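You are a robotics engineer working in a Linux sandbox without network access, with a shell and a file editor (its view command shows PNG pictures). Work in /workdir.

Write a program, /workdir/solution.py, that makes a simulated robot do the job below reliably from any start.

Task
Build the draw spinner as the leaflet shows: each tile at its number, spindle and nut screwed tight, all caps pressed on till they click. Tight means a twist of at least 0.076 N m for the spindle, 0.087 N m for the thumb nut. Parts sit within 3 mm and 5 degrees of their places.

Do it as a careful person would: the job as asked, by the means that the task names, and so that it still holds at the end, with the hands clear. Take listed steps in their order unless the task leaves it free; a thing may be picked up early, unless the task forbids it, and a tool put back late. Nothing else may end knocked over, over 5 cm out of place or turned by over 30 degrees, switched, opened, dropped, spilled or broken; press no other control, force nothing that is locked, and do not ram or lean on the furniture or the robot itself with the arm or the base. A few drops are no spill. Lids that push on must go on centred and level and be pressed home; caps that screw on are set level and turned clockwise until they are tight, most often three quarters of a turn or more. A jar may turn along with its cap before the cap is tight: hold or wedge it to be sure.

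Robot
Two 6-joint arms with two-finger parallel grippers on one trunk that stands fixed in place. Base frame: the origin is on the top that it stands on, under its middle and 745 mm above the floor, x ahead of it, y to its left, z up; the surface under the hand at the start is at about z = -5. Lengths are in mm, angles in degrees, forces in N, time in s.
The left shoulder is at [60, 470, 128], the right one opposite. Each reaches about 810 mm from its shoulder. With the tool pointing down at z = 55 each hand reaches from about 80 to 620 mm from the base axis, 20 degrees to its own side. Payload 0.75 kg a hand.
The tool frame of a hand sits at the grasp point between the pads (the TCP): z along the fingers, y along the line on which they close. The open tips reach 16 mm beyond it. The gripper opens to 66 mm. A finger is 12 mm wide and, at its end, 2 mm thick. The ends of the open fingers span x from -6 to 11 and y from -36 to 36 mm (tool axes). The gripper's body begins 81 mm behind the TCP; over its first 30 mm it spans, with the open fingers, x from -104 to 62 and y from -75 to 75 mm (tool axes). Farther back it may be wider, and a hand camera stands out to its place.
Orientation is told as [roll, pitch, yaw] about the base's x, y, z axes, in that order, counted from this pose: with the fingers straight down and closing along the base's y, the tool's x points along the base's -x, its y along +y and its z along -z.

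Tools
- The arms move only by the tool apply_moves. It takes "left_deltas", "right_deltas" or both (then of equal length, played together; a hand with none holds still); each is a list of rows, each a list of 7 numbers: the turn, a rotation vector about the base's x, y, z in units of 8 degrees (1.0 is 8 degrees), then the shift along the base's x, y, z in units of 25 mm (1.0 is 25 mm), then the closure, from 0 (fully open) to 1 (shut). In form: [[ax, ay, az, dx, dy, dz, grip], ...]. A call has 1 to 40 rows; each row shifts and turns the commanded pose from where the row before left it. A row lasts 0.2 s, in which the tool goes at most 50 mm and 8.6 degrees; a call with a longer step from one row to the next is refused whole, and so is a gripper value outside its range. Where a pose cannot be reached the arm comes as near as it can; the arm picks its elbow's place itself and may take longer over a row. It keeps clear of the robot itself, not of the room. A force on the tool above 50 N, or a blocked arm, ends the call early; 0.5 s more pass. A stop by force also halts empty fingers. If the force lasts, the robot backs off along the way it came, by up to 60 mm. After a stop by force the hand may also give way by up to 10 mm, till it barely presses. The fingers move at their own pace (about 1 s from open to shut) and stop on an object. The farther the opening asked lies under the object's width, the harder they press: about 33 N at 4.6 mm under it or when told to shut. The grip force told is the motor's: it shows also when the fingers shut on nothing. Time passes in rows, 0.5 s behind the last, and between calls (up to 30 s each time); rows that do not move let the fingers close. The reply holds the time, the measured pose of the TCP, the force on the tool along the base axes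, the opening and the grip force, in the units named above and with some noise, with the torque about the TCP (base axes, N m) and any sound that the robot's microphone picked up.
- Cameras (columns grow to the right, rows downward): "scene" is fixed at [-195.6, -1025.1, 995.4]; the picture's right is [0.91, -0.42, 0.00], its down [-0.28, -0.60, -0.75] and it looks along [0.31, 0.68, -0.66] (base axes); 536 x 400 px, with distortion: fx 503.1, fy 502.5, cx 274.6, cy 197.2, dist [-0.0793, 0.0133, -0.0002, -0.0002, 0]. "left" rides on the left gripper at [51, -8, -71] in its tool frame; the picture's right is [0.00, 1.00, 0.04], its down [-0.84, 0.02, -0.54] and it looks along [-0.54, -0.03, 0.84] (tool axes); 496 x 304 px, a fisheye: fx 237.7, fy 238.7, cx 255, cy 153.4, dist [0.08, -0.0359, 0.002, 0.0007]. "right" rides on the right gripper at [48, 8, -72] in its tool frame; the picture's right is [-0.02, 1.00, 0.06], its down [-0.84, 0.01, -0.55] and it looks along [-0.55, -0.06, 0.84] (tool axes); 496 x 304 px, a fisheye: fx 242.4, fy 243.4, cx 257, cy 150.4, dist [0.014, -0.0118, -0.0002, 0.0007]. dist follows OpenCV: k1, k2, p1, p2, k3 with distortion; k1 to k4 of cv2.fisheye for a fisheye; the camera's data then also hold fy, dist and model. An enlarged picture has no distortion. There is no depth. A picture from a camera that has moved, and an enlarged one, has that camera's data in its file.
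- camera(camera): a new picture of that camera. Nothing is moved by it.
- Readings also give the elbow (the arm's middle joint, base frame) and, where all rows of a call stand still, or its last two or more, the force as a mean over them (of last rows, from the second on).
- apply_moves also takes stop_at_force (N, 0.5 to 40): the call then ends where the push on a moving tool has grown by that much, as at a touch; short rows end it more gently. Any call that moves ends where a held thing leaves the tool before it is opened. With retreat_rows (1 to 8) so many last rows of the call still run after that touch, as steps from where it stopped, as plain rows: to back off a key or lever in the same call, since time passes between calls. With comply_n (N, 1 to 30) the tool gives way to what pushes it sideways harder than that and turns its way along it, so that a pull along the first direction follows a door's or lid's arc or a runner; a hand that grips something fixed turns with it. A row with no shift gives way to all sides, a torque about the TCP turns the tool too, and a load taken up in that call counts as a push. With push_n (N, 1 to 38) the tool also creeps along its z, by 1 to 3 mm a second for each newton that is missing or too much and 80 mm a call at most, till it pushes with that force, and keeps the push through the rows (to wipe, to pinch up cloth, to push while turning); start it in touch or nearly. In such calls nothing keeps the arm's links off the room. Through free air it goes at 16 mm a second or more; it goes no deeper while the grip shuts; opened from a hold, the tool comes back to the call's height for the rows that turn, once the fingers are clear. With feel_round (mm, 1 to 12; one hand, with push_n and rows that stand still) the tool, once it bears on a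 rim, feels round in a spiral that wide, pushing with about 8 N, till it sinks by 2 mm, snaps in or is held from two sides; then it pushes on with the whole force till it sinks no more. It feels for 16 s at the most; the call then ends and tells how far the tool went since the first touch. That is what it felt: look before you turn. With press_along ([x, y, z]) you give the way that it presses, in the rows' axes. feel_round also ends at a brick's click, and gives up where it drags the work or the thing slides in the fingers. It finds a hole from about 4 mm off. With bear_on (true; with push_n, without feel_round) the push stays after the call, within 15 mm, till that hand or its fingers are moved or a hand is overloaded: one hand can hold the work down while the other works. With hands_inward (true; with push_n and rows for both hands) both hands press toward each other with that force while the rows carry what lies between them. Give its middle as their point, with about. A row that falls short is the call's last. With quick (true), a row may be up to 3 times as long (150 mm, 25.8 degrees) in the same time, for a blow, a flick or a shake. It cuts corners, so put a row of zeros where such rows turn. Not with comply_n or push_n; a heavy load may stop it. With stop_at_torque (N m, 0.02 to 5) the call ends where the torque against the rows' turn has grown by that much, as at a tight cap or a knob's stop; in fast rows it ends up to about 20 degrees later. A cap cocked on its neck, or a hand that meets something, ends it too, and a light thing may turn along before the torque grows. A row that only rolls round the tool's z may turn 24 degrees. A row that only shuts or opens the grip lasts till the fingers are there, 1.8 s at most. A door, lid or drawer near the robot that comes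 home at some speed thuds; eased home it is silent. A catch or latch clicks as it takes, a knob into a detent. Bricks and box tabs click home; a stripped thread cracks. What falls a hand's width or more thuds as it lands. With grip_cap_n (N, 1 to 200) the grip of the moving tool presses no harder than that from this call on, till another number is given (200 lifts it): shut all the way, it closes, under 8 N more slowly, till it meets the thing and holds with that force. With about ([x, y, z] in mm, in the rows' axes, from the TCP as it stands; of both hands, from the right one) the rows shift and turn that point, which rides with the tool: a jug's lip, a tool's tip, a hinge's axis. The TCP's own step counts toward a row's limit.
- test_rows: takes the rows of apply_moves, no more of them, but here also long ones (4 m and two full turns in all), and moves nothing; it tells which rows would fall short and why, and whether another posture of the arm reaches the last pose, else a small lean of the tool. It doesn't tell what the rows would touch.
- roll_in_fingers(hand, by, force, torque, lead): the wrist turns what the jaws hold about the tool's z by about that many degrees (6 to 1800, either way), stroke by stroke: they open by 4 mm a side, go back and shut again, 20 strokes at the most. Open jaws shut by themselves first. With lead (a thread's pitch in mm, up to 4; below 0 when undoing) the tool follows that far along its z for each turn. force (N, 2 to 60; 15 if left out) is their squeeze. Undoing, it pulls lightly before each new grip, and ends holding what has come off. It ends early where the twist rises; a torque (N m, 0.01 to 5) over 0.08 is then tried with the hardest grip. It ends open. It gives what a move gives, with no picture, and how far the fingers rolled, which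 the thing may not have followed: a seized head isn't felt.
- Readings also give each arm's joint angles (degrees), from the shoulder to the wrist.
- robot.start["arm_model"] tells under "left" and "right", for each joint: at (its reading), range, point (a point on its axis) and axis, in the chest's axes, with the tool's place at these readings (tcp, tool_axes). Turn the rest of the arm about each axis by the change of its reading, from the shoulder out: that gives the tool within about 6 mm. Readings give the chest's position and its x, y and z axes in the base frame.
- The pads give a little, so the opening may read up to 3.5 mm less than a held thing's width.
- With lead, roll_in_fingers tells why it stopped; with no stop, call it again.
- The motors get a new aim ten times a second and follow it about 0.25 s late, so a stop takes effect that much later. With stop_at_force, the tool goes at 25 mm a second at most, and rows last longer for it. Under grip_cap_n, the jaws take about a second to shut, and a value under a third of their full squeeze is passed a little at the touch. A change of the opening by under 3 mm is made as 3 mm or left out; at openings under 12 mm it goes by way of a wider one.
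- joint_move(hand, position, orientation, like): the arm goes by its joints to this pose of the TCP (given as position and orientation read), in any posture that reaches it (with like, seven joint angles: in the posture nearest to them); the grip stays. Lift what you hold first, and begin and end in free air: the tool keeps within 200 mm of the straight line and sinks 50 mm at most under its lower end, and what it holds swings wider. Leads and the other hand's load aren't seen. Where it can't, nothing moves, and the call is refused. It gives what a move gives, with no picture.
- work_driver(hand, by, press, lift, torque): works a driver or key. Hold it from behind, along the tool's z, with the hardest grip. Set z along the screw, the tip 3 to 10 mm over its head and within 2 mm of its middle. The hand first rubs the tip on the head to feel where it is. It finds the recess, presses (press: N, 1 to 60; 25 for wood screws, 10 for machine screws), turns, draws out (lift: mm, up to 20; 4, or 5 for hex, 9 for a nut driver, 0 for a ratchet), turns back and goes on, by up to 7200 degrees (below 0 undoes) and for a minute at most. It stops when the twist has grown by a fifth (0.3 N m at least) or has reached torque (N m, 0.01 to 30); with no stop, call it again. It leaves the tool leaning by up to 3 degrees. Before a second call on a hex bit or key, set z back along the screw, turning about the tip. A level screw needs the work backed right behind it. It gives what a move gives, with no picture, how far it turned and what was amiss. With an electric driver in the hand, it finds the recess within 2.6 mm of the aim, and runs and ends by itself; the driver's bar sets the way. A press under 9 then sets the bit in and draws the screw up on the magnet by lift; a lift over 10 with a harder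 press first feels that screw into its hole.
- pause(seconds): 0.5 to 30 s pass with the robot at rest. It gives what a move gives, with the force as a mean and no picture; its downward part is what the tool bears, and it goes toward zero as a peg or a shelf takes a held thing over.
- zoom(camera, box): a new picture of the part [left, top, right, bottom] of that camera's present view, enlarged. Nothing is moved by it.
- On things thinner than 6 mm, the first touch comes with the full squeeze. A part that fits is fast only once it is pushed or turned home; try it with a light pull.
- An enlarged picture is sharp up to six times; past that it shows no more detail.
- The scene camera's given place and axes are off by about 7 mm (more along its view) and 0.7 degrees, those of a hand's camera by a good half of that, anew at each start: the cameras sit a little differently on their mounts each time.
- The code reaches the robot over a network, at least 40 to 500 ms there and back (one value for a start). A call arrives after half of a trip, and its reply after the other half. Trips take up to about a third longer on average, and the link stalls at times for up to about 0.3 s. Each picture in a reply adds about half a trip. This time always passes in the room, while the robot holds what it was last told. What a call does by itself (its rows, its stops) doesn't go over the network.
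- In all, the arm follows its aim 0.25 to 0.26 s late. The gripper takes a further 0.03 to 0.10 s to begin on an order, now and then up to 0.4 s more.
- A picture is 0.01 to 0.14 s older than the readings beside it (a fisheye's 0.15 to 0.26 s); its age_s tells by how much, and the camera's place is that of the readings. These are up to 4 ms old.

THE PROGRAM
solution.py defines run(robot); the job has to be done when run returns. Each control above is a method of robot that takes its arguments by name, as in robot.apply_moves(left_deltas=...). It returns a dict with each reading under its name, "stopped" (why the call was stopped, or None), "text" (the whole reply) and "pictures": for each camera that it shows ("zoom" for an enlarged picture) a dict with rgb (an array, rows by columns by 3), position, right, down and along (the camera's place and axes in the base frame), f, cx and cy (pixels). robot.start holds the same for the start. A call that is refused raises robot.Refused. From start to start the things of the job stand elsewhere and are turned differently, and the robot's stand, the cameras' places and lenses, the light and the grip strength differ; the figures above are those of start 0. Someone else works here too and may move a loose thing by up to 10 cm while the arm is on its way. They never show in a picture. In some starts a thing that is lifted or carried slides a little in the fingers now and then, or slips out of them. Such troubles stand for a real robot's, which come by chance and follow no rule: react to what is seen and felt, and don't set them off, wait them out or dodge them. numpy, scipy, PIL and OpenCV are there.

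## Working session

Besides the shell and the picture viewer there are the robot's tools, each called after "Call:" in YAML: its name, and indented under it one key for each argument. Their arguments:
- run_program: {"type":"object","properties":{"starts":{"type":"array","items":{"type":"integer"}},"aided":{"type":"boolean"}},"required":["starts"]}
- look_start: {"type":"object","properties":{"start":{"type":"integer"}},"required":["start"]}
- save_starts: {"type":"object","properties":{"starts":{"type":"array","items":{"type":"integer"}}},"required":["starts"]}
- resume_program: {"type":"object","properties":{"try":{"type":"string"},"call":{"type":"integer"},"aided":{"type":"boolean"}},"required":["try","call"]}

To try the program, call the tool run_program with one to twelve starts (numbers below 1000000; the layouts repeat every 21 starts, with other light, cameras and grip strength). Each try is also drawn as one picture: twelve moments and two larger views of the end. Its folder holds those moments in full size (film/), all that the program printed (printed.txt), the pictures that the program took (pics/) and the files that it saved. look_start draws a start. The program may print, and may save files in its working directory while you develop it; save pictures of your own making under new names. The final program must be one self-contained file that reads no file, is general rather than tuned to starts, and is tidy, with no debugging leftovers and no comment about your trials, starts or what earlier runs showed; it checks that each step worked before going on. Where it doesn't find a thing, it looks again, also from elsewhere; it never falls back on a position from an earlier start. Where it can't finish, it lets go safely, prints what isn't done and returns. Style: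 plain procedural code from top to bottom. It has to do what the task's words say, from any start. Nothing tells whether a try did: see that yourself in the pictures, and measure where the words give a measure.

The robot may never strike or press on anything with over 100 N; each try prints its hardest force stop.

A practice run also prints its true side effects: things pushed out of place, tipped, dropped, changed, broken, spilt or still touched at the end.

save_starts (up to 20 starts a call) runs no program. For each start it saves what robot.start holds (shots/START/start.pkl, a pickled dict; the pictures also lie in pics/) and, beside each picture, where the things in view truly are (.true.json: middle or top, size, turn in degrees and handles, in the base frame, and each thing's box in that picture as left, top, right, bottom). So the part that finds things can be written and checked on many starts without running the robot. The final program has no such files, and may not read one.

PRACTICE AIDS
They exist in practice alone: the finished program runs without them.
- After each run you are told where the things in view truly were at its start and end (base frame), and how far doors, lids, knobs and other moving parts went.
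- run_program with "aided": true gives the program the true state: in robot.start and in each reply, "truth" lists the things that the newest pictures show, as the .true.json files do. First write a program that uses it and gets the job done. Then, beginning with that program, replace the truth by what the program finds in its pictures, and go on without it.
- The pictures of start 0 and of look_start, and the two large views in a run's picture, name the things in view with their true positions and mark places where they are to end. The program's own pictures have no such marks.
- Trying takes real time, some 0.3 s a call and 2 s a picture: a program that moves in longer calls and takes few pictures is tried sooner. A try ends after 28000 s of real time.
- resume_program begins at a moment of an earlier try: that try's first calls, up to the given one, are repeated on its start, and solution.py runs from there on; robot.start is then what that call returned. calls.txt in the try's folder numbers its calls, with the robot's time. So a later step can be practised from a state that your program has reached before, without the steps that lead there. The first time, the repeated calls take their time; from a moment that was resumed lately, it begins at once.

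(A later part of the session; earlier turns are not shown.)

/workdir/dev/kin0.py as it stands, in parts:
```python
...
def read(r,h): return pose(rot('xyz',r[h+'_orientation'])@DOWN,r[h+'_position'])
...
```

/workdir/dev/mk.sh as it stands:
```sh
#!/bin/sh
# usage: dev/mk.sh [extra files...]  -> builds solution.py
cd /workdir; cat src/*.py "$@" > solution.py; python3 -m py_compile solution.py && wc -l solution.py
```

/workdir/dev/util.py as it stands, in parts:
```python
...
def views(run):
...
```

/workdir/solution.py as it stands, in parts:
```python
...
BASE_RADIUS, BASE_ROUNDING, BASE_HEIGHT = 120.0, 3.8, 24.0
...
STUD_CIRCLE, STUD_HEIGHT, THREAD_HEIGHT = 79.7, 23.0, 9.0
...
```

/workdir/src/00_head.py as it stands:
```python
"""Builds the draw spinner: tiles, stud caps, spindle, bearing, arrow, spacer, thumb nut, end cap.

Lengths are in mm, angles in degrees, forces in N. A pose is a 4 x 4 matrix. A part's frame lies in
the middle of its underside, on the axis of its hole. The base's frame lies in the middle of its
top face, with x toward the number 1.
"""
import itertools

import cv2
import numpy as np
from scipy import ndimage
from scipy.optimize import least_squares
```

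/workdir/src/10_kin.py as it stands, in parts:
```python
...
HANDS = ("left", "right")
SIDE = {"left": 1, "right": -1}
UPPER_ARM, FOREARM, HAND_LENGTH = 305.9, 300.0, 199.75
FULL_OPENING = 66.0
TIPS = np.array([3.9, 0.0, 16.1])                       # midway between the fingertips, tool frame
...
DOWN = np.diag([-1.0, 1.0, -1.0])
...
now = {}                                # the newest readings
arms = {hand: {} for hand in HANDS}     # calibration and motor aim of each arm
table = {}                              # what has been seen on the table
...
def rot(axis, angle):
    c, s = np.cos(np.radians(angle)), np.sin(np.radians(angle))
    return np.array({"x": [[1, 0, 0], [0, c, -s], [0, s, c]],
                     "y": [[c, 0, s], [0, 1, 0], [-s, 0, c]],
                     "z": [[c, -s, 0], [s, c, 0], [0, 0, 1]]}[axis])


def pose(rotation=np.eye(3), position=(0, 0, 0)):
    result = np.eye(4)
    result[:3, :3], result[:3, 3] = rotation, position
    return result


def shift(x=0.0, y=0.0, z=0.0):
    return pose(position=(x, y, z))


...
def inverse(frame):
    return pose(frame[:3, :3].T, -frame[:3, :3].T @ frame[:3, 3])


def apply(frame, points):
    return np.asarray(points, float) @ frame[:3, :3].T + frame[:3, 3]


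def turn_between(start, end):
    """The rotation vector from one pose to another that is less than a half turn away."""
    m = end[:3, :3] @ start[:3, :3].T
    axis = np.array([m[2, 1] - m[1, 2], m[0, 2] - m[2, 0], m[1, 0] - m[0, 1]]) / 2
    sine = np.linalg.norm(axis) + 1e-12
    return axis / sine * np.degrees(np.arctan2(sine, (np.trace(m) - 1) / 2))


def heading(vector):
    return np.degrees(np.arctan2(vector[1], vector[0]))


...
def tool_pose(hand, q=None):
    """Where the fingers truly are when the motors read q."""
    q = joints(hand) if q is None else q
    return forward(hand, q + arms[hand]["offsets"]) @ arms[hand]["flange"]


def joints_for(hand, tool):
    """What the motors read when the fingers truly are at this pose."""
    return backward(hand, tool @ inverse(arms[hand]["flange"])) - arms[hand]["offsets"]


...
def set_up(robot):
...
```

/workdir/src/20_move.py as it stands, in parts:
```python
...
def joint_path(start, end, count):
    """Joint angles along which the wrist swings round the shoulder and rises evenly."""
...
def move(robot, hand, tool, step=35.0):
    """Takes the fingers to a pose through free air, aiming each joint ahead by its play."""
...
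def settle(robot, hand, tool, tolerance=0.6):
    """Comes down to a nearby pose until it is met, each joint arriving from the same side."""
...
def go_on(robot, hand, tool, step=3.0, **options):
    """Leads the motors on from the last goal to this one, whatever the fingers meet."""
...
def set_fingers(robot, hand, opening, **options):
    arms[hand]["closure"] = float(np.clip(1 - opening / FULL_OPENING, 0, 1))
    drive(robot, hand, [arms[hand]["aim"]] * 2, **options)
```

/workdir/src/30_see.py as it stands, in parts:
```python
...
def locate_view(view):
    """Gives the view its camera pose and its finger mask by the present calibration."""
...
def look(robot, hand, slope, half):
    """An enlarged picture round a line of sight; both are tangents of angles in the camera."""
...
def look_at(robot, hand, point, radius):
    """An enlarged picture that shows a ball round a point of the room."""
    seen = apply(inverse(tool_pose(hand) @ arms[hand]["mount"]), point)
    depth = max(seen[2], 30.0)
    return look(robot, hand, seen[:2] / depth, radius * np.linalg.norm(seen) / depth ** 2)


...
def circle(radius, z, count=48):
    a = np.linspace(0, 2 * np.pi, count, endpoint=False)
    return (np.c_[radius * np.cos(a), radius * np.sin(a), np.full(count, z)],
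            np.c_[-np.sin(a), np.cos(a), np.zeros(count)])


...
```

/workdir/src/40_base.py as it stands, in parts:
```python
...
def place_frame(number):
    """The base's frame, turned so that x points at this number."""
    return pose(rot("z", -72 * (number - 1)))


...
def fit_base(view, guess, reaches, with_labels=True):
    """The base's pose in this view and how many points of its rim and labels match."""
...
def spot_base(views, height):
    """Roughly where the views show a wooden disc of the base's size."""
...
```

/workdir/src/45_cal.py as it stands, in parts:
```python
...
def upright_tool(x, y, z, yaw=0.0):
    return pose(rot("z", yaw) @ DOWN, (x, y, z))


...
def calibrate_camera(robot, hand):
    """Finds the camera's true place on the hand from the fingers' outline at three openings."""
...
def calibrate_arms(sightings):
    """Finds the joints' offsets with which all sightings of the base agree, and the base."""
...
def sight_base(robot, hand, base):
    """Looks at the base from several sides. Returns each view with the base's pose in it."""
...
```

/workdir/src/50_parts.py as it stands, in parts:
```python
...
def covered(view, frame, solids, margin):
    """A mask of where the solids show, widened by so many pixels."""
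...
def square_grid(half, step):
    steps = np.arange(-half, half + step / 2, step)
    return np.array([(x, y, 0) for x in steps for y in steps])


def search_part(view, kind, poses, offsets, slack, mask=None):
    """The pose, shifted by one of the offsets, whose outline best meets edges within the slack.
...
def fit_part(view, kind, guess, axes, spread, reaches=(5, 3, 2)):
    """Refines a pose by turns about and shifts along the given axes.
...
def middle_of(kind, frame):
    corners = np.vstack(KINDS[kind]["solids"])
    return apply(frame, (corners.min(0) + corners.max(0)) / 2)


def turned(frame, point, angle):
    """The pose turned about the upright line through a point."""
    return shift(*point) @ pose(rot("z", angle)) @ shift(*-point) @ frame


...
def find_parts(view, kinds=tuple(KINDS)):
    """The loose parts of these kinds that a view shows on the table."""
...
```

View /workdir/dev/out/a.png

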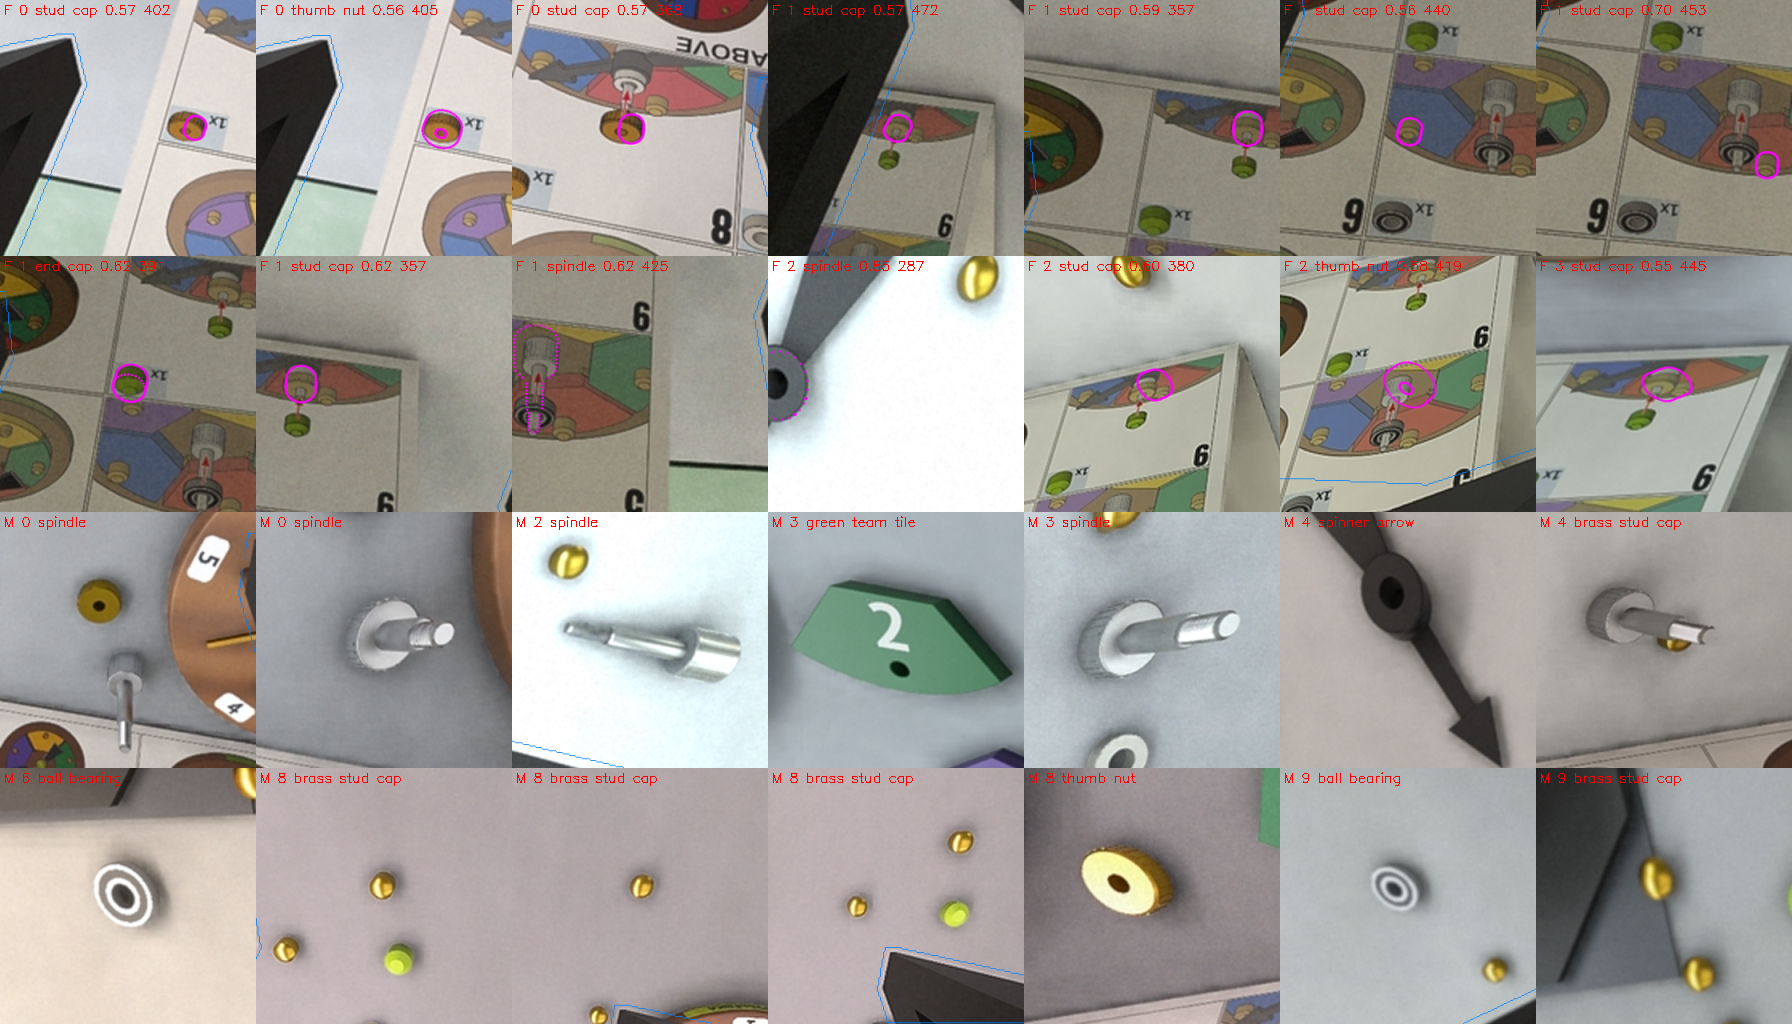

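```bash
cd /workdir; python3 - <<'E'
p='/workdir/src/00_head.py'; s=open(p).read()
s=s.replace("import itertools\n","import functools\nimport itertools\n").replace("from scipy.optimize import least_squares\n","from scipy.optimize import least_squares\nfrom scipy.spatial import ConvexHull\n")
open(p,'w').write(s)
E
cat > src/60_plan.py <<'E'
# ---------------------------------------------------------------- room and reach

# Where the fingertips take a part, how wide it is there, and how the hand may be turned to it.
ANY_TURN = range(0, 360, 15)
GRIPS = {"tile": ((-14, 0, 4), 56, (90, 270)), "stud cap": ((0, 0, 4), 16, ANY_TURN),
         "spindle": ((0, 0, 8), 26, ANY_TURN), "bearing": ((0, 0, 3), 30, ANY_TURN),
         "arrow": ((0, 0, 6), 30, (0, 180)), "spacer": ((0, 0, 3.5), 24, ANY_TURN),
         "thumb nut": ((0, 0, 3), 30, ANY_TURN), "end cap": ((0, 0, 4), 20, ANY_TURN)}
SCREWED = ("spindle", "thumb nut")
UNFIT = 1e4     # the cost of a pose that cannot be taken


def box(xs, ys, zs):
    return np.array(list(itertools.product(xs, ys, zs)), float)


@functools.lru_cache(None)
def hand_solids(hand, opening):
    """The hand's convex pieces as hulls, each with the gap that it should keep."""
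    finger = [np.vstack([box((-6, 10), (0, 2), [16]), box((-18, 18), (0, 22), [-29])]),
              np.vstack([box((-18, 18), (0, 22), [-29]), box((-34, 28), (0, 50), [-50, -81])])]
    fingers = [(piece + [0, opening / 2, 0]) * [1, side, 1] for side in (1, -1) for piece in finger]
    body = [box((-104, 62), (-75, 75), (-160, -81)), box((-45, 45), (-45, 45), (-235, -160)),
            box(*[(-17, 17)] * 3) + arms[hand]["told_mount"][:3, 3]]
    return [(ConvexHull(corners), 8) for corners in fingers] + [
        (ConvexHull(corners), 30) for corners in body]


@functools.lru_cache(None)
def surface_of(kind):
    """Points all over a part, a few millimetres apart."""
    points = []
    for corners in KINDS[kind]["solids"]:
        low, high = corners.min(0), corners.max(0)
        grid = box(*[np.linspace(a, b, int((b - a) / 5) + 2) for a, b in zip(low, high)])
        planes = ConvexHull(corners).equations
        points += [corners[::1 + len(corners) // 40],
                   grid[(grid @ planes[:, :3].T + planes[:, 3]).max(1) < 1.5]]
    return np.vstack(points)


def column(x, y, radius, heights):
    return np.vstack([circle(radius, z, 12 + int(radius / 2))[0] for z in heights]) + [x, y, 0]


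def obstacles(without=None):
    """Points on everything that stands on the table, leaving out one part."""
    fittings = [column(0, 0, r, [0]) for r in (BASE_RADIUS, 110, 100)]
    fittings += [apply(place_frame(n), column(STUD_CIRCLE, 0, 4, [STUD_HEIGHT])) for n in NUMBERS]
    points = [apply(table["base"], np.vstack(fittings)), column(0, 0, 50, (10, 30, 50))]
    points += [column(-0.25 * max(z - 100, 0), 0, 36, [z]) for z in range(70, 460, 25)]
    points += [column(*arm["shoulder"][:2], 66, range(10, 180, 25)) for arm in arms.values()]
    points += [apply(table["leaflet"], box(np.arange(0, 341, 17), np.arange(-210, 211, 15), [0]))]
    points += [apply(part["pose"], surface_of(part["kind"]))
               for part in table["parts"] if part is not without]
    return np.vstack(points)


def joint_cost(hand, tool):
    """How near the arm comes to its limits at this pose."""
    q = joints_for(hand, tool)
    spare = np.minimum(q - [-150, 12, 12, -165, 10, -168], [150, 170, 160, 165, 121, 168] - q)
    if spare.min() < 0:
        return UNFIT
    return (np.maximum([0, 5, 22, 10, 15, 15] - spare, 0) ** 2).sum() / 15 + (q[5] / 100) ** 2


def crowding(hand, tool, opening, points, load=()):
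    """How near the hand, and a load given as hulls, come to the points and to the table."""
    near = apply(inverse(tool), points[((points - tool[:3, 3]) ** 2).sum(1) < 250 ** 2])
    cost = 0.0
    for hull, wanted in [*hand_solids(hand, round(opening)), *((hull, 14) for hull in load)]:
        some = near[((near > hull.min_bound - wanted) & (near < hull.max_bound + wanted)).all(1)]
        gap = (some @ hull.equations[:, :3].T + hull.equations[:, 3]).max(1).min(initial=wanted)
        if wanted > 20:
            gap = min(gap, 1.5 * (apply(tool, hull.points)[:, 2].min() - table["z"]))
        if gap < 0.15 * wanted:
            return UNFIT
        cost += 150 * (1 - gap / wanted) ** 2
    return cost


def pose_cost(hand, tool, opening, points, rise):
    """The cost of coming down to a pose from so much higher up."""
    cost = joint_cost(hand, shift(z=rise) @ tool) + joint_cost(hand, tool)
    return cost if cost >= UNFIT else cost + crowding(hand, tool, opening, points)


def grasp_pose(kind, frame, turn, lean):
    """The tool pose that holds a part at this pose, leaning about the line between the pads."""
    pads = TIPS * ([0, 1, 1] if kind in SCREWED and lean == 0 else 1)
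    return (frame @ shift(*GRIPS[kind][0]) @ shift(z=0.05 * abs(lean))
            @ pose(rot("z", turn) @ DOWN @ rot("y", lean)) @ shift(*-pads))


def opening_for(kind):
    return min(GRIPS[kind][1] + 13, FULL_OPENING)


def best_grasp(hand, kind, frames, lean, points, rise):
    """The cheapest way to hold a part at one of these poses: cost, tool pose, the part's pose."""
    options = [(grasp_pose(kind, frame, turn, lean), frame)
               for frame in frames for turn in GRIPS[kind][2]]
    costs = [pose_cost(hand, tool, opening_for(kind), points, rise) for tool, _ in options]
    return (min(costs), *options[int(np.argmin(costs))])


def plan_carry(part, sources, targets, rise, hands=HANDS, upright=False):
    """The best hand and lean to take a part from one of the source poses to one of the targets."""
    points, best = obstacles(without=part), dict(cost=UNFIT)
    for lean, hand in itertools.product([0] if upright else (0, 10, -10, 20, -20, 30, -30), hands):
        cost = abs(lean) + lean ** 2 / 8
        if cost < best["cost"]:
            take = best_grasp(hand, part["kind"], sources, lean, points, 40)
            if cost + take[0] < best["cost"]:
                put = best_grasp(hand, part["kind"], targets, lean, points, rise)
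                if cost + take[0] + put[0] < best["cost"]:
                    best = dict(cost=cost + take[0] + put[0], hand=hand, take=take[1],
                                put=put[1], target=put[2], lean=lean)
    return best


def free_spots(part, room):
    """Places on the table with so much room round them, the roomiest first."""
    points = obstacles(without=part)[:, :2]
    spots = box(np.arange(60, 520, 20), np.arange(-480, 481, 20), [table["z"]])
    gaps = np.array([np.hypot(*(points - spot[:2]).T).min() for spot in spots])
    beside = np.hypot(*(spots - table["base"][:3, 3])[:, :2].T) > BASE_RADIUS
    for arm in arms.values():
        beside &= (abs(spots - arm["shoulder"])[:, :2] > np.add([110, 125], room)).any(1)
    return [(spots[k], gaps[k]) for k in np.argsort(-gaps) if beside[k] and gaps[k] > room]


def plan_relay(part, targets, rise):
    """The best carry to a free place from which the part can be taken on to a target."""
    kind, best = part["kind"], dict(cost=UNFIT)
    size = np.ptp(surface_of(kind), axis=0)
    points = obstacles(without=part)
    spots = [spot for spot, _ in sorted(
        free_spots(part, size[:2].min() / 2 + 12),
        key=lambda s: max(np.hypot(*(s[0] - arm["shoulder"])[:2]) for arm in arms.values())
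        - 1.5 * min(s[1], size[:2].max() / 2 + 25))]
    for spot in spots[:12]:
        rest = shift(*spot) @ shift(*-middle_of(kind, np.eye(4))[:2])
        for angle in range(0, 180, 180 if GRIPS[kind][2] is ANY_TURN else 30):
            frame = turned(rest, spot, angle)
            near = points[np.hypot(*(points - spot)[:, :2].T) < 130, None, :2]
            gap = np.linalg.norm(near - apply(frame, surface_of(kind))[::3, :2], axis=2).min(initial=30)
            if gap < 10:
                continue
            onward = plan_carry(part, [frame], targets, rise, upright=kind in SCREWED)["cost"] + 30 - gap
            if onward < best["cost"]:
                plan = plan_carry(part, [part["pose"]], [frame], 40)
                if plan["cost"] + onward < best["cost"]:
                    best = dict(plan, cost=plan["cost"] + onward)
    return best


def travel(robot, hand, tool, part=None):
    """Goes to a pose by the lowest free way: up, across and down. A part may be in the hand."""
    start, points = tool_pose(hand), obstacles(without=part)
    load = [ConvexHull(apply(part["held"], solid[::1 + len(solid) // 40]))
            for solid in KINDS[part["kind"]]["solids"]] if part else []
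    shoulder, best = arms[hand]["shoulder"], (np.inf, [tool])

    def above(end, height, radius):
        end = shift(z=max(table["z"] + height - apply(end, TIPS)[2], 0)) @ end
        wrist = apply(end, (0, 0, -HAND_LENGTH)) - shoulder
        excess = 1 - np.sqrt(radius ** 2 - wrist[2] ** 2) / np.hypot(*wrist[:2])
        return shift(*-max(excess, 0) * wrist[:2]) @ end

    for height, radius in itertools.product((45, 70, 110, 150, 220), (595, 520, 440)):
        cost = (height + 595 - radius) / 5
        stops = [start, above(start, height, 595), above(start, height, radius),
                 above(tool, height, radius), above(tool, height, 595), tool]
        for a, b in zip(stops, stops[1:]):
            first, last = joints_for(hand, a), joints_for(hand, b)
            count = int(np.linalg.norm((a - b)[:3, 3]) / 15 + abs(first - last)[3:].max() / 10)
            for q in joint_path(first, last, count)[1:-1]:
                if cost < best[0]:
                    cost += crowding(hand, tool_pose(hand, q), now[hand + "_width"], points, load)
        if cost < best[0]:
            best = cost, stops
    stops = best[1][1:]
    for stop, following in zip(stops, stops[1:]):
        if abs(stop - following).max() > 0.1 and abs(stop - tool_pose(hand))[:3, 3].max() > 8:
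            move(robot, hand, stop)
    move(robot, hand, tool)


E
cat > src/70_hold.py <<'E'
# ---------------------------------------------------------------- taking and putting

def look_at_part(robot, hand, kind, frame, margin):
    radius = np.linalg.norm(np.ptp(surface_of(kind), axis=0)) / 2
    return look_at(robot, hand, middle_of(kind, frame), radius + margin)


def take(robot, part, plan):
    hand, kind = plan["hand"], part["kind"]
    grasp = inverse(part["pose"]) @ plan["take"]
    set_fingers(robot, hand, FULL_OPENING)
    travel(robot, hand, shift(z=95 if kind == "spindle" else 40) @ plan["take"])
    view = look_at_part(robot, hand, kind, part["pose"], 18)
    robot.note('close',kind=kind,pose=part['pose'])
    seen = min(find_parts(view, [kind]), key=lambda s: np.linalg.norm((s["pose"] - part["pose"])[:3, 3]))
    log('close',kind,six(inverse(part['pose'])@seen['pose']),seen['match'])
    part["pose"] = seen["pose"]
    set_fingers(robot, hand, opening_for(kind))
    tool = part["pose"] @ grasp
    move(robot, hand, shift(z=22) @ tool, 15)
    settle(robot, hand, shift(z=17) @ tool, 1.0)
    go_on(robot, hand, tool, 5)
    log('at',six(inverse(tool)@tool_pose(hand)))
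    set_fingers(robot, hand, 0)
    view = look_at_part(robot, hand, kind, part["pose"], 8)
    frame = search_part(view, kind, [part["pose"]], square_grid(3, 0.5), 0.6)
    frame, matched, visible = fit_part(view, kind, frame, shift(*middle_of(kind, frame)), [1, 1, 3, 3, 3, 0.5])
    part["held"] = inverse(view["tool"]) @ frame
    robot.note('shut',kind=kind,pose=frame)
    log('shut',now[hand+'_width'],now[hand+'_grip_force'],six(inverse(part['pose'])@frame),matched,visible)


def check_hold(robot, hand, part):
    kind = part["kind"]
    view = look_at_part(robot, hand, kind, tool_pose(hand) @ part["held"], 8)
    frame, matched, visible = fit_part(view, kind, view["tool"] @ part["held"], view["tool"] @ shift(*TIPS), [1, 3, 2, 3, 1, 2], (10, 5, 3, 2))
    robot.note('held',kind=kind,pose=frame)
    log('held',now[hand+'_width'],six(shift(*-TIPS)@inverse(view['tool'])@frame@inverse(part['held'])@shift(*TIPS)),matched,visible)


def check_base(robot, hand, part=None):
    view = look(robot, hand, (0, -0.5), 1.0)
    if part:
        view["fingers"] |= covered(view, view["tool"] @ part["held"], KINDS[part["kind"]]["solids"], 4)
    base, counts = fit_base(view, table["base"], (6, 3, 2))
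    robot.note('base',pose=base)
    log('base',six(inverse(table['base'])@base),counts.ravel())
    return base


E
cat > dev/rec.py <<'E'

# ---- development recorder (not part of the final program) ----
import pickle as _pk, time as _tm, os as _os
cv2.setNumThreads(1)
np.set_printoptions(precision=1,suppress=True,linewidth=200)
def six(T): return np.r_[turn_between(np.eye(4),T),T[:3,3]]
_N=[0]
def log(*a):
    with open('log.txt','a') as f: print(_N[0],*[round(float(x),2) if isinstance(x,(float,np.floating)) else x for x in a],file=f)
def restore(run,call):
    with open(f'/workdir/runs/{run}/state.pkl','rb') as f:
        while True:
            try: n,a,t=_pk.load(f)
            except EOFError: break
            for h in HANDS: arms[h].update(a[h])
            table.clear(); table.update(t)
            if n>=call: break
    _N[0]=call
class Rec:
    def __init__(s, robot):
        s._r=robot; s.start=robot.start; s.Refused=robot.Refused; s.t0=_tm.time(); s.first=True
        s.f=open('log.pkl','wb'); s.g=open('state.pkl','wb'); s._put('start',{},robot.start)
    def _put(s,name,kw,r):
        d=dict(r); d['pictures']={c:{k:v for k,v in p.items() if k!='rgb'} for c,p in r.get('pictures',{}).items()}
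        _pk.dump((_N[0],name,kw,d,_tm.time()-s.t0),s.f); s.f.flush()
    def note(s,name,**kw):
        _pk.dump((_N[0],'note:'+name,kw,{},_tm.time()-s.t0),s.f); s.f.flush()
    def keep(s):
        _pk.dump((_N[0],{h:{k:v for k,v in arms[h].items() if k!='lens' or s.first} for h in HANDS},table),s.g); s.g.flush(); s.first=False
    def __getattr__(s,name):
        fn=getattr(s._r,name)
        def call(**kw):
            s.keep(); _N[0]+=1
            r=fn(**kw); s._put(name,kw,r)
            if name not in('zoom','camera'):
                odd=[l for l in r['text'].split('\n') if l and not l.startswith(('time','left_','right_','chest','left joints allow','right joints allow'))]
                if odd: log('!',name,' | '.join(odd)[:400])
            return r
        return call
E
cat > dev/ex6.py <<'E'
NAME={'brass stud cap':'stud cap','ball bearing':'bearing','spinner arrow':'arrow','white spacer':'spacer','green end cap':'end cap'}
def prepare(robot):
    set_up(robot); views=[]; sightings=[]
    for h in HANDS:
        move(robot,h,upright_tool(*tool_pose(h)[:2,3],250)); move(robot,h,upright_tool(330,400*SIDE[h],240))
        calibrate_camera(robot,h)
    for h in HANDS:
        s=SIDE[h]
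        for x,y,z,yaw in ((480,470,250,0),(480,290,250,0),(280,400,250,0),(130,230,250,-30),(300,130,240,0)):
            move(robot,h,upright_tool(x,y*s,z,yaw*s))
            for side in (-1,1):
                views.append(look(robot,h,(0.5*side,-0.65),0.65)); robot.note('survey')
        sightings+=sight_base(robot,h,spot_base(views,22))
        move(robot,h,upright_tool(330,450*s,240))
    calibrate_arms(sightings); robot.note('cal',arms={h:{k:v for k,v in arms[h].items() if k!='lens'} for h in HANDS},table=table)
    table['leaflet']=shift(table['base'][0,3]+150,table['base'][1,3],table['z'])@pose(rot('y',-55))
    F=[p for v in views for p in find_parts(locate_view(v))]; table['parts']=[]
    for t in robot.start['truth']:
        c=[p for p in F if ('tile' if 'tile' in t['name'] else NAME.get(t['name'],t['name']))==p['kind'] and np.hypot(*(middle_of(p['kind'],p['pose'])-t['centre'])[:2])<22]
        if c: table['parts'].append(max(c,key=lambda p:p['match']))
        else: log('missing',t)
def park(robot,h):
    if abs(tool_pose(h)[1,3])<400: travel(robot,h,upright_tool(330,450*SIDE[h],200))
def other(h): return HANDS[h=='left']
def fetch(robot,part,targets,rise):
    plan=plan_carry(part,[part['pose']],targets,rise,upright=part['kind'] in SCREWED)
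    if plan['cost']>150:
        t=_tm.time(); relay=plan_relay(part,targets,rise); log('relay',plan['cost'],relay['cost'],_tm.time()-t,relay.get('lean'),relay.get('target',np.eye(4))[:3,3])
        if relay['cost']+60<plan['cost']:
            h=relay['hand']; park(robot,other(h)); take(robot,part,relay); travel(robot,h,shift(z=30)@relay['put'],part); check_hold(robot,h,part)
            go_on(robot,h,shift(z=-2)@relay['put'],5); part['pose']=tool_pose(h)@part['held']; set_fingers(robot,h,opening_for(part['kind'])); move(robot,h,shift(z=40)@relay['put'],15)
            plan=plan_carry(part,[part['pose']],targets,rise,upright=part['kind'] in SCREWED)
    h=plan['hand']; log('PLAN',part['kind'],part['number'],h,plan['cost'],plan['lean']); park(robot,other(h)); take(robot,part,plan)
    travel(robot,h,shift(z=rise)@plan['put'],part); check_hold(robot,h,part); check_base(robot,h,part)
    target=plan['target']
    if GRIPS[part['kind']][2] is ANY_TURN: target=target@pose(rot('z',heading((inverse(target)@plan['put']@part['held'])[:,0])))
    return h,target
def lower(robot,h,part,target,zs):
    tool=target@inverse(part['held'])
    settle(robot,h,shift(z=zs[0])@tool)
    for z in zs:
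        if z!=zs[0]: go_on(robot,h,shift(z=z)@tool)
        log(' z',z,(tool_pose(h)@part['held']-target)[:3,3],now[h+'_force'],now[h+'_width'])
def leave(robot,h,part,target,up):
    check_hold(robot,h,part)
    set_fingers(robot,h,opening_for(part['kind'])); part['pose']=target; part['done']=True
    move(robot,h,shift(z=up)@target@inverse(part['held']),12)
    v=look_at_part(robot,h,part['kind'],target,25); f,m,vis=fit_part(v,part['kind'],target,target,[2,2,2,2,2,3],(8,4,2)); robot.note('after',kind=part['kind'],pose=f); log('after',six(inverse(target)@f),m,vis)
def get(kind,n=None): return [p for p in table['parts'] if p['kind']==kind and p['number']==n and not p.get('done')][0]
E
cat > dev/ex6a.py <<'E'
def run(robot):
    robot=Rec(robot); prepare(robot)
    for n in NUMBERS:
        part=get('tile',n); h,target=fetch(robot,part,[table['base']@place_frame(n)@shift(STUD_CIRCLE)],32)
        lower(robot,h,part,target,(23,15,8,0,-5)); leave(robot,h,part,target,35)
    robot.keep()
E
dev/mk.sh dev/rec.py dev/ex6.py dev/ex6a.py
```

```text
1117 solution.py
```

Call:
run_program:
  starts: [3,11]
  aided: true

```text
start 3: the program crashed; ended at 125 s after 82 calls; force stops 0; side effects: spin tile0 is still touched; picture: runs/012_start3/film.png
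truly, at the start (base frame, mm): yellow team tile middle [256.0, 333.0, 1.0], turned -147.0 degrees; green team tile middle [386.0, 224.0, 1.0], turned 81.0 degrees; red team tile middle [513.0, 398.0, 1.0], turned 35.0 degrees; blue team tile middle [263.0, 437.0, 1.0], turned -48.0 degrees; purple team tile middle [493.0, 261.0, 1.0], turned 59.0 degrees; ball bearing middle [404.0, -249.0, -1.0], turned -15.0 degrees; spinner arrow middle [108.0, -283.0, 4.0], turned -166.0 degrees; white spacer middle [466.0, -171.0, -1.0], turned 174.0 degrees; brass stud cap middle [296.0, -129.0, 0.0], turned 170.0 degrees; brass stud cap middle [373.0, -196.0, 0.0], turned -94.0 degrees; brass stud cap middle [134.0, -133.0, 0.0], turned -26.0 degrees; brass stud cap middle [302.0, -311.0, 0.0], turned 161.0 degrees; brass stud cap middle [290.0, -196.0, 0.0], turned -52.0 degrees; spindle middle [418.0, -186.0, 38.0], turned -87.0 degrees; thumb nut middle [252.0, -259.0, 0.0], turned 64.0 degrees; green end cap middle [148.0, -335.0, 2.0], turned -157.0 degrees
truly, at the end (base frame, mm): yellow team tile middle [255.0, 334.0, 1.0], turned -146.0 degrees; green team tile middle [386.0, 224.0, 1.0], turned 81.0 degrees; red team tile middle [513.0, 398.0, 1.0], turned 35.0 degrees; blue team tile middle [263.0, 437.0, 1.0], turned -48.0 degrees; purple team tile middle [493.0, 261.0, 1.0], turned 59.0 degrees; ball bearing middle [404.0, -249.0, -1.0], turned -15.0 degrees; spinner arrow middle [108.0, -283.0, 4.0], turned -166.0 degrees; white spacer middle [466.0, -171.0, -1.0], turned 174.0 degrees; brass stud cap middle [296.0, -129.0, 0.0], turned 170.0 degrees; brass stud cap middle [373.0, -196.0, 0.0], turned -94.0 degrees; brass stud cap middle [134.0, -133.0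, 0.0], turned -26.0 degrees; brass stud cap middle [302.0, -311.0, 0.0], turned 161.0 degrees; brass stud cap middle [290.0, -196.0, 0.0], turned -52.0 degrees; spindle middle [418.0, -186.0, 38.0], turned -87.0 degrees; thumb nut middle [252.0, -259.0, 0.0], turned 64.0 degrees; green end cap middle [148.0, -335.0, 2.0], turned -157.0 degrees
atial._qhull._Qhull.__init__
scipy.spatial._qhull.QhullError: QH6154 Qhull precision error: Initial simplex is flat (facet 1 is coplanar with the interior point)

While executing:  | qhull i Qt
Options selected for Qhull 2020.2.r 2020/08/31:
  run-id 35196410  incidence  Qtriangulate  _pre-merge  _zero-centrum
  _max-width 1.1e+02  Error-roundoff 8e-14  _one-merge 5.6e-13
  _near-inside 2.8e-12  Visible-distance 1.6e-13  U-max-coplanar 1.6e-13
  Width-outside 3.2e-13  _wide-facet 9.6e-13  _maxoutside 6.4e-13

The input to qhull appears to be less than 3 dimensional, or a
computation has overflowed.

Qhull could not construct a clearly convex simplex from points:
- p6(v4):    19    27    19
- p0(v3):    29   -28    19
- p18(v2):    58    11    19
- p19(v1):   -48    12    19

The center point is coplanar with a facet, or a vertex is coplanar
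with a neighboring facet.  The maximum round off error for
computing distances is 8e-14.  The center point, facets and distances
to the center point are as follows:

center point    14.51      5.5    18.66

facet p0 p18 p19 distance=    0
facet p6 p18 p19 distance=    0
facet p6 p0 p19 distance=    0
facet p6 p0 p18 distance= 3.6e-15

These points either have a maximum or minimum x-coordinate, or
they maximize the determinant for k coordinates.  Trial points
are first selected from points that maximize a coordinate.

The min and max coordinates for each dimension are:
  0:    -47.92     57.92  difference= 105.8
  1:    -28.19     27.98  difference= 56.16
  2:     18.52     18.84  difference= 0.3167

If the input should be full dimensional, you have several options that
may determine an initial simplex:
  - use 'QJ'  to joggle the input and make it full dimensional
  - use 'QbB' to scale the points to the unit cube
  - use 'QR0' to randomly rotate the input for different maximum points
  - use 'Qs'  to search all points for the initial simplex
  - use 'En'  to specify a maximum roundoff error less than 8e-14.
  - trace execution with 'T3' to see the determinant for each point.

If the input is lower dimensional:
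  - use 'QJ' to joggle the input and make it full dimensional
  - use 'Qbk:0Bk:0' to delete coordinate k from the input.  You should
    pick the coordinate with the least range.  The hull will have the
    correct topology.
  - determine the flat containing the points, rotate the points
    into a coordinate plane, and delete the other coordinates.
  - add one or more points to make the input full dimensional.

start 11: the program crashed; ended at 130 s after 82 calls; force stops 0; side effects: spin tile0 is still touched; picture: runs/012_start11/film.png
truly, at the start (base frame, mm): yellow team tile middle [461.0, 167.0, 3.0], turned -120.0 degrees; green team tile middle [354.0, 173.0, 3.0], turned 78.0 degrees; red team tile middle [389.0, 299.0, 3.0], turned 136.0 degrees; blue team tile middle [527.0, -269.0, 3.0], turned -29.0 degrees; purple team tile middle [84.0, 195.0, 3.0], turned 161.0 degrees; ball bearing middle [269.0, -321.0, 1.0], turned -32.0 degrees; spinner arrow middle [261.0, 323.0, 6.0], turned -7.0 degrees; white spacer middle [45.0, -308.0, 1.0], turned 116.0 degrees; brass stud cap middle [226.0, -198.0, 2.0], turned 61.0 degrees; brass stud cap middle [296.0, -465.0, 2.0], turned 64.0 degrees; brass stud cap middle [50.0, -243.0, 2.0], turned -18.0 degrees; brass stud cap middle [174.0, -306.0, 2.0], turned -117.0 degrees; brass stud cap middle [78.0, -131.0, 2.0], turned 58.0 degrees; spindle middle [281.0, -253.0, 40.0], turned -76.0 degrees; thumb nut middle [326.0, -239.0, 2.0], turned -89.0 degrees; green end cap middle [219.0, -417.0, 4.0], turned 83.0 degrees
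truly, at the end (base frame, mm): yellow team tile middle [459.0, 168.0, 3.0], turned -120.0 degrees; green team tile middle [354.0, 173.0, 3.0], turned 78.0 degrees; red team tile middle [389.0, 299.0, 3.0], turned 136.0 degrees; blue team tile middle [527.0, -269.0, 3.0], turned -29.0 degrees; purple team tile middle [84.0, 195.0, 3.0], turned 161.0 degrees; ball bearing middle [269.0, -321.0, 1.0], turned -32.0 degrees; spinner arrow middle [261.0, 323.0, 6.0], turned -7.0 degrees; white spacer middle [45.0, -308.0, 1.0], turned 116.0 degrees; brass stud cap middle [226.0, -198.0, 2.0], turned 61.0 degrees; brass stud cap middle [296.0, -465.0, 2.0], turned 64.0 degrees; brass stud cap middle [50.0, -243.0, 2.0], turned -18.0 degrees; brass stud cap middle [174.0, -306.0, 2.0], turned -117.0 degrees; brass stud cap middle [78.0, -131.0, 2.0], turned 58.0 degrees; spindle middle [281.0, -253.0, 40.0], turned -76.0 degrees; thumb nut middle [326.0, -239.0, 2.0], turned -89.0 degrees; green end cap middle [219.0, -417.0, 4.0], turned 83.0 degrees
Qhull.__init__
scipy.spatial._qhull.QhullError: QH6154 Qhull precision error: Initial simplex is flat (facet 1 is coplanar with the interior point)

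While executing:  | qhull i Qt
Options selected for Qhull 2020.2.r 2020/08/31:
  run-id 35213217  incidence  Qtriangulate  _pre-merge  _zero-centrum
  _max-width 1e+02  Error-roundoff 7.7e-14  _one-merge 5.4e-13
  _near-inside 2.7e-12  Visible-distance 1.5e-13  U-max-coplanar 1.5e-13
  Width-outside 3.1e-13  _wide-facet 9.3e-13  _maxoutside 6.2e-13

The input to qhull appears to be less than 3 dimensional, or a
computation has overflowed.

Qhull could not construct a clearly convex simplex from points:
- p15(v4):   -33    19    32
- p0(v3):    28   -28    10
- p18(v2):    56    12     1
- p19(v1):   -44    12    36

The center point is coplanar with a facet, or a vertex is coplanar
with a neighboring facet.  The maximum round off error for
computing distances is 7.7e-14.  The center point, facets and distances
to the center point are as follows:

center point    1.715    3.549       20

facet p0 p18 p19 distance= 3.6e-15
facet p15 p18 p19 distance= 1.1e-14
facet p15 p0 p19 distance=    0
facet p15 p0 p18 distance= -3.6e-15

These points either have a maximum or minimum x-coordinate, or
they maximize the determinant for k coordinates.  Trial points
are first selected from points that maximize a coordinate.

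The min and max coordinates for each dimension are:
  0:    -44.21     55.57  difference= 99.78
  1:    -28.11     28.03  difference= 56.14
  2:     1.016     36.32  difference= 35.31

If the input should be full dimensional, you have several options that
may determine an initial simplex:
  - use 'QJ'  to joggle the input and make it full dimensional
  - use 'QbB' to scale the points to the unit cube
  - use 'QR0' to randomly rotate the input for different maximum points
  - use 'Qs'  to search all points for the initial simplex
  - use 'En'  to specify a maximum roundoff error less than 7.7e-14.
  - trace execution with 'T3' to see the determinant for each point.

If the input is lower dimensional:
  - use 'QJ' to joggle the input and make it full dimensional
  - use 'Qbk:0Bk:0' to delete coordinate k from the input.  You should
    pick the coordinate with the least range.  The hull will have the
    correct topology.
  - determine the flat containing the points, rotate the points
    into a coordinate plane, and delete the other coordinates.
  - add one or more points to make the input full dimensional.
```

```bash
cd /workdir; python3 - <<'E'
p='/workdir/src/60_plan.py'; s=open(p).read()
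s=s.replace("solid[::1 + len(solid) // 40]","solid").replace("corners[::1 + len(corners) // 40]","corners[::1 + len(corners) // 48]")
open(p,'w').write(s)
E
cat > dev/tail.py <<'E'
_run=run
def run(robot):
    import traceback
    robot=Rec(robot)
    try: _run(robot)
    except Exception: log(traceback.format_exc()[-1500:]); print('CRASH')
    robot.keep()
E
sed -i 's/robot=Rec(robot); //' dev/ex6a.py; dev/mk.sh dev/rec.py dev/ex6.py dev/ex6a.py dev/tail.py; cat runs/012_start*/log.txt
```

```text
1124 solution.py
72 PLAN tile 1 left 144.15 -20
76 close tile [-0.   0.1  0.4 -1.4 -1.9  2.7] 0.81
80 at [-0.2  0.2  0.1  0.1  1.2  1.8]
82 shut 55.0 32.0 [-0.3  0.1  0.3  1.8  0.2  0.3] 0.9 0.85
72 PLAN tile 1 left 36.81 0
76 close tile [ 0.1 -0.  -0.1 -0.8  1.   1.2] 0.85
80 at [ 0.   0.2 -0.4 -0.9  0.6  0.3]
82 shut 54.8 33.2 [0.4 0.  0.6 1.4 0.7 0.2] 0.85 0.87
```

Call:
run_program:
  starts: [3,11]
  aided: true

```text
start 3: the program ran to its end; ended at 136 s after 89 calls; force stops 0; side effects: spin tile0 is still touched; picture: runs/013_start3/film.png
truly, at the start (base frame, mm): yellow team tile middle [256.0, 333.0, 1.0], turned -147.0 degrees; green team tile middle [386.0, 224.0, 1.0], turned 81.0 degrees; red team tile middle [513.0, 398.0, 1.0], turned 35.0 degrees; blue team tile middle [263.0, 437.0, 1.0], turned -48.0 degrees; purple team tile middle [493.0, 261.0, 1.0], turned 59.0 degrees; ball bearing middle [404.0, -249.0, -1.0], turned -15.0 degrees; spinner arrow middle [108.0, -283.0, 4.0], turned -166.0 degrees; white spacer middle [466.0, -171.0, -1.0], turned 174.0 degrees; brass stud cap middle [296.0, -129.0, 0.0], turned 170.0 degrees; brass stud cap middle [373.0, -196.0, 0.0], turned -94.0 degrees; brass stud cap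 middle [134.0, -133.0, 0.0], turned -26.0 degrees; brass stud cap middle [302.0, -311.0, 0.0], turned 161.0 degrees; brass stud cap middle [290.0, -196.0, 0.0], turned -52.0 degrees; spindle middle [418.0, -186.0, 38.0], turned -87.0 degrees; thumb nut middle [252.0, -259.0, 0.0], turned 64.0 degrees; green end cap middle [148.0, -335.0, 2.0], turned -157.0 degrees
truly, at the end (base frame, mm): yellow team tile middle [288.0, 37.0, 54.0], turned 80.0 degrees; green team tile middle [386.0, 224.0, 1.0], turned 81.0 degrees; red team tile middle [513.0, 398.0, 1.0], turned 35.0 degrees; blue team tile middle [263.0, 437.0, 1.0], turned -48.0 degrees; purple team tile middle [493.0, 261.0, 1.0], turned 59.0 degrees; ball bearing middle [404.0, -249.0, -1.0], turned -15.0 degrees; spinner arrow middle [108.0, -283.0, 4.0], turned -166.0 degrees; white spacer middle [466.0, -171.0, -1.0], turned 174.0 degrees; brass stud cap middle [296.0, -129.0, 0.0], turned 170.0 degrees; brass stud cap middle [373.0, -196.0, 0.0], turned -94.0 degrees; brass stud cap middle [134.0, -133.0, 0.0], turned -26.0 degrees; brass stud cap middle [302.0, -311.0, 0.0], turned 161.0 degrees; brass stud cap middle [290.0, -196.0, 0.0], turned -52.0 degrees; spindle middle [418.0, -186.0, 38.0], turned -87.0 degrees; thumb nut middle [252.0, -259.0, 0.0], turned 64.0 degrees; green end cap middle [148.0, -335.0, 2.0], turned -157.0 degrees
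CRASH

start 11: the program ran to its end; ended at 147 s after 91 calls; force stops 0; side effects: spin tile0 is still touched; picture: runs/013_start11/film.png
truly, at the start (base frame, mm): yellow team tile middle [461.0, 167.0, 3.0], turned -120.0 degrees; green team tile middle [354.0, 173.0, 3.0], turned 78.0 degrees; red team tile middle [389.0, 299.0, 3.0], turned 136.0 degrees; blue team tile middle [527.0, -269.0, 3.0], turned -29.0 degrees; purple team tile middle [84.0, 195.0, 3.0], turned 161.0 degrees; ball bearing middle [269.0, -321.0, 1.0], turned -32.0 degrees; spinner arrow middle [261.0, 323.0, 6.0], turned -7.0 degrees; white spacer middle [45.0, -308.0, 1.0], turned 116.0 degrees; brass stud cap middle [226.0, -198.0, 2.0], turned 61.0 degrees; brass stud cap middle [296.0, -465.0, 2.0], turned 64.0 degrees; brass stud cap middle [50.0, -243.0, 2.0], turned -18.0 degrees; brass stud cap middle [174.0, -306.0, 2.0], turned -117.0 degrees; brass stud cap middle [78.0, -131.0, 2.0], turned 58.0 degrees; spindle middle [281.0, -253.0, 40.0], turned -76.0 degrees; thumb nut middle [326.0, -239.0, 2.0], turned -89.0 degrees; green end cap middle [219.0, -417.0, 4.0], turned 83.0 degrees
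truly, at the end (base frame, mm): yellow team tile middle [275.0, -41.0, 62.0], turned 79.0 degrees; green team tile middle [354.0, 173.0, 3.0], turned 78.0 degrees; red team tile middle [389.0, 299.0, 3.0], turned 136.0 degrees; blue team tile middle [527.0, -269.0, 3.0], turned -29.0 degrees; purple team tile middle [84.0, 195.0, 3.0], turned 161.0 degrees; ball bearing middle [269.0, -321.0, 1.0], turned -32.0 degrees; spinner arrow middle [261.0, 323.0, 6.0], turned -7.0 degrees; white spacer middle [45.0, -308.0, 1.0], turned 116.0 degrees; brass stud cap middle [226.0, -198.0, 2.0], turned 61.0 degrees; brass stud cap middle [296.0, -465.0, 2.0], turned 64.0 degrees; brass stud cap middle [50.0, -243.0, 2.0], turned -18.0 degrees; brass stud cap middle [174.0, -306.0, 2.0], turned -117.0 degrees; brass stud cap middle [78.0, -131.0, 2.0], turned 58.0 degrees; spindle middle [281.0, -253.0, 40.0], turned -76.0 degrees; thumb nut middle [326.0, -239.0, 2.0], turned -89.0 degrees; green end cap middle [219.0, -417.0, 4.0], turned 83.0 degrees
CRASH
```

```bash
cd /workdir; cat runs/013_start3/log.txt | cut -c1-150 | head -90
```

```text
72 PLAN tile 1 left 36.81 0
76 close tile [ 0.  -0.  -0.1 -1.2  0.8  0.9] 0.78
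81 at [-0.2  0.1  0.  -0.   1.4  0.5]
83 shut 54.8 32.6 [0.3 0.1 0.2 2.1 0.4 0.2] 0.78 0.87
87 held 54.8 [ 0.1  0.1  0.   0.1 -0.  -0.2] 0.78 0.87
88 base [ 0.3 -0.3 -0.1  0.5  0.6 -0.1] [ 31  33 120  46  51 140]
89 Traceback (most recent call last):
  File "solution.py", line 1122, in run
    try: _run(robot)
         ~~~~^^^^^^^
  File "solution.py", line 1116, in run
    lower(robot,h,part,target,(23,15,8,0,-5)); leave(robot,h,part,target,35)
    ~~~~~^^^^^^^^^^^^^^^^^^^^^^^^^^^^^^^^^^^^
  File "solution.py", line 1102, in lower
    settle(robot,h,shift(z=zs[0])@tool)
    ~~~~~~^^^^^^^^^^^^^^^^^^^^^^^^^^^^^
  File "solution.py", line 200, in settle
    drive(robot, hand, [aim + share * back for share in (1, 1, 0.5, 0.25, 0.1, 0)])
    ~~~~~^^^^^^^^^^^^^^^^^^^^^^^^^^^^^^^^^^^^^^^^^^^^^^^^^^^^^^^^^^^^^^^^^^^^^^^^^^
  File "solution.py", line 167, in drive
    now.update(robot.apply_moves(**{hand + "_deltas": rows[first:first + 40]}, **options))
               ~~~~~~~~~~~~~~~~~^^^^^^^^^^^^^^^^^^^^^^^^^^^^^^^^^^^^^^^^^^^^^^^^^^^^^^^^^
  File "solution.py", line 1057, in call
    r=fn(**kw); s._put(name,kw,r)
           ~~~~~~~~~~~~^^
Refused: row 1 steps farther than a row can; nothing moved
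```

```bash
cd /workdir; python3 - <<'E'
p='/workdir/src/60_plan.py'; s=open(p).read()
i=s.index('def best_grasp'); j=s.index('def free_spots')
s=s[:i]+'''def best_grasp(hand, kind, frames, turns, lean, points, rise):
    """The cheapest way to hold a part at one of these poses: cost, tool pose, the part's pose."""
    options = [(grasp_pose(kind, frame, turn, lean), frame) for frame in frames for turn in turns]
    costs = [pose_cost(hand, tool, opening_for(kind), points, rise) for tool, _ in options]
    return (min(costs), *options[int(np.argmin(costs))])


def plan_carry(part, sources, targets, rise, hands=HANDS, upright=False):
    """The best hand and lean to take a part from one of the source poses to one of the targets."""
    kind, points, best = part["kind"], obstacles(without=part), dict(cost=UNFIT)
    leans = [0] if upright else (0, 10, -10, 20, -20, 30, -30)
    choices = [ANY_TURN] if GRIPS[kind][2] is ANY_TURN else [[turn] for turn in GRIPS[kind][2]]
    for lean, hand, turns in itertools.product(leans, hands, choices):
        cost = abs(lean) + lean ** 2 / 8
        if cost < best["cost"]:
            take = best_grasp(hand, kind, sources, turns, lean, points, 40)
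            if cost + take[0] < best["cost"]:
                put = best_grasp(hand, kind, targets, turns, lean, points, rise)
                if cost + take[0] + put[0] < best["cost"]:
                    best = dict(cost=cost + take[0] + put[0], hand=hand, take=take[1],
                                put=put[1], target=put[2], lean=lean)
    return best


'''+s[j:]
open(p,'w').write(s)
E
dev/mk.sh dev/rec.py dev/ex6.py dev/ex6a.py dev/tail.py
```

```text
1125 solution.py
```

Call:
run_program:
  starts: [3]
  aided: true

```text
start 3: the program ran to its end; ended at 420 s after 255 calls; force stops 0; side effects: none; picture: runs/014_start3/film.png
truly, at the start (base frame, mm): yellow team tile middle [256.0, 333.0, 1.0], turned -147.0 degrees; green team tile middle [386.0, 224.0, 1.0], turned 81.0 degrees; red team tile middle [513.0, 398.0, 1.0], turned 35.0 degrees; blue team tile middle [263.0, 437.0, 1.0], turned -48.0 degrees; purple team tile middle [493.0, 261.0, 1.0], turned 59.0 degrees; ball bearing middle [404.0, -249.0, -1.0], turned -15.0 degrees; spinner arrow middle [108.0, -283.0, 4.0], turned -166.0 degrees; white spacer middle [466.0, -171.0, -1.0], turned 174.0 degrees; brass stud cap middle [296.0, -129.0, 0.0], turned 170.0 degrees; brass stud cap middle [373.0, -196.0, 0.0], turned -94.0 degrees; brass stud cap middle [134.0, -133.0, 0.0], turned -26.0 degrees; brass stud cap middle [302.0, -311.0, 0.0], turned 161.0 degrees; brass stud cap middle [290.0, -196.0, 0.0], turned -52.0 degrees; spindle middle [418.0, -186.0, 38.0], turned -87.0 degrees; thumb nut middle [252.0, -259.0, 0.0], turned 64.0 degrees; green end cap middle [148.0, -335.0, 2.0], turned -157.0 degrees
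truly, at the end (base frame, mm): yellow team tile middle [286.0, 36.0, 26.0], turned -100.0 degrees; green team tile middle [342.0, 90.0, 26.0], turned -172.0 degrees; red team tile middle [410.0, 52.0, 26.0], turned 116.0 degrees; blue team tile middle [396.0, -24.0, 26.0], turned 43.0 degrees; purple team tile middle [319.0, -34.0, 26.0], turned -28.0 degrees; ball bearing middle [404.0, -249.0, -1.0], turned -15.0 degrees; spinner arrow middle [108.0, -283.0, 4.0], turned -166.0 degrees; white spacer middle [466.0, -171.0, -1.0], turned 174.0 degrees; brass stud cap middle [296.0, -129.0, 0.0], turned 170.0 degrees; brass stud cap middle [373.0, -196.0, 0.0], turned -94.0 degrees; brass stud cap middle [134.0, -133.0, 0.0], turned -26.0 degrees; brass stud cap middle [302.0, -311.0, 0.0], turned 161.0 degrees; brass stud cap middle [290.0, -196.0, 0.0], turned -52.0 degrees; spindle middle [418.0, -186.0, 38.0], turned -87.0 degrees; thumb nut middle [252.0, -259.0, 0.0], turned 64.0 degrees; green end cap middle [148.0, -335.0, 2.0], turned -157.0 degrees
```

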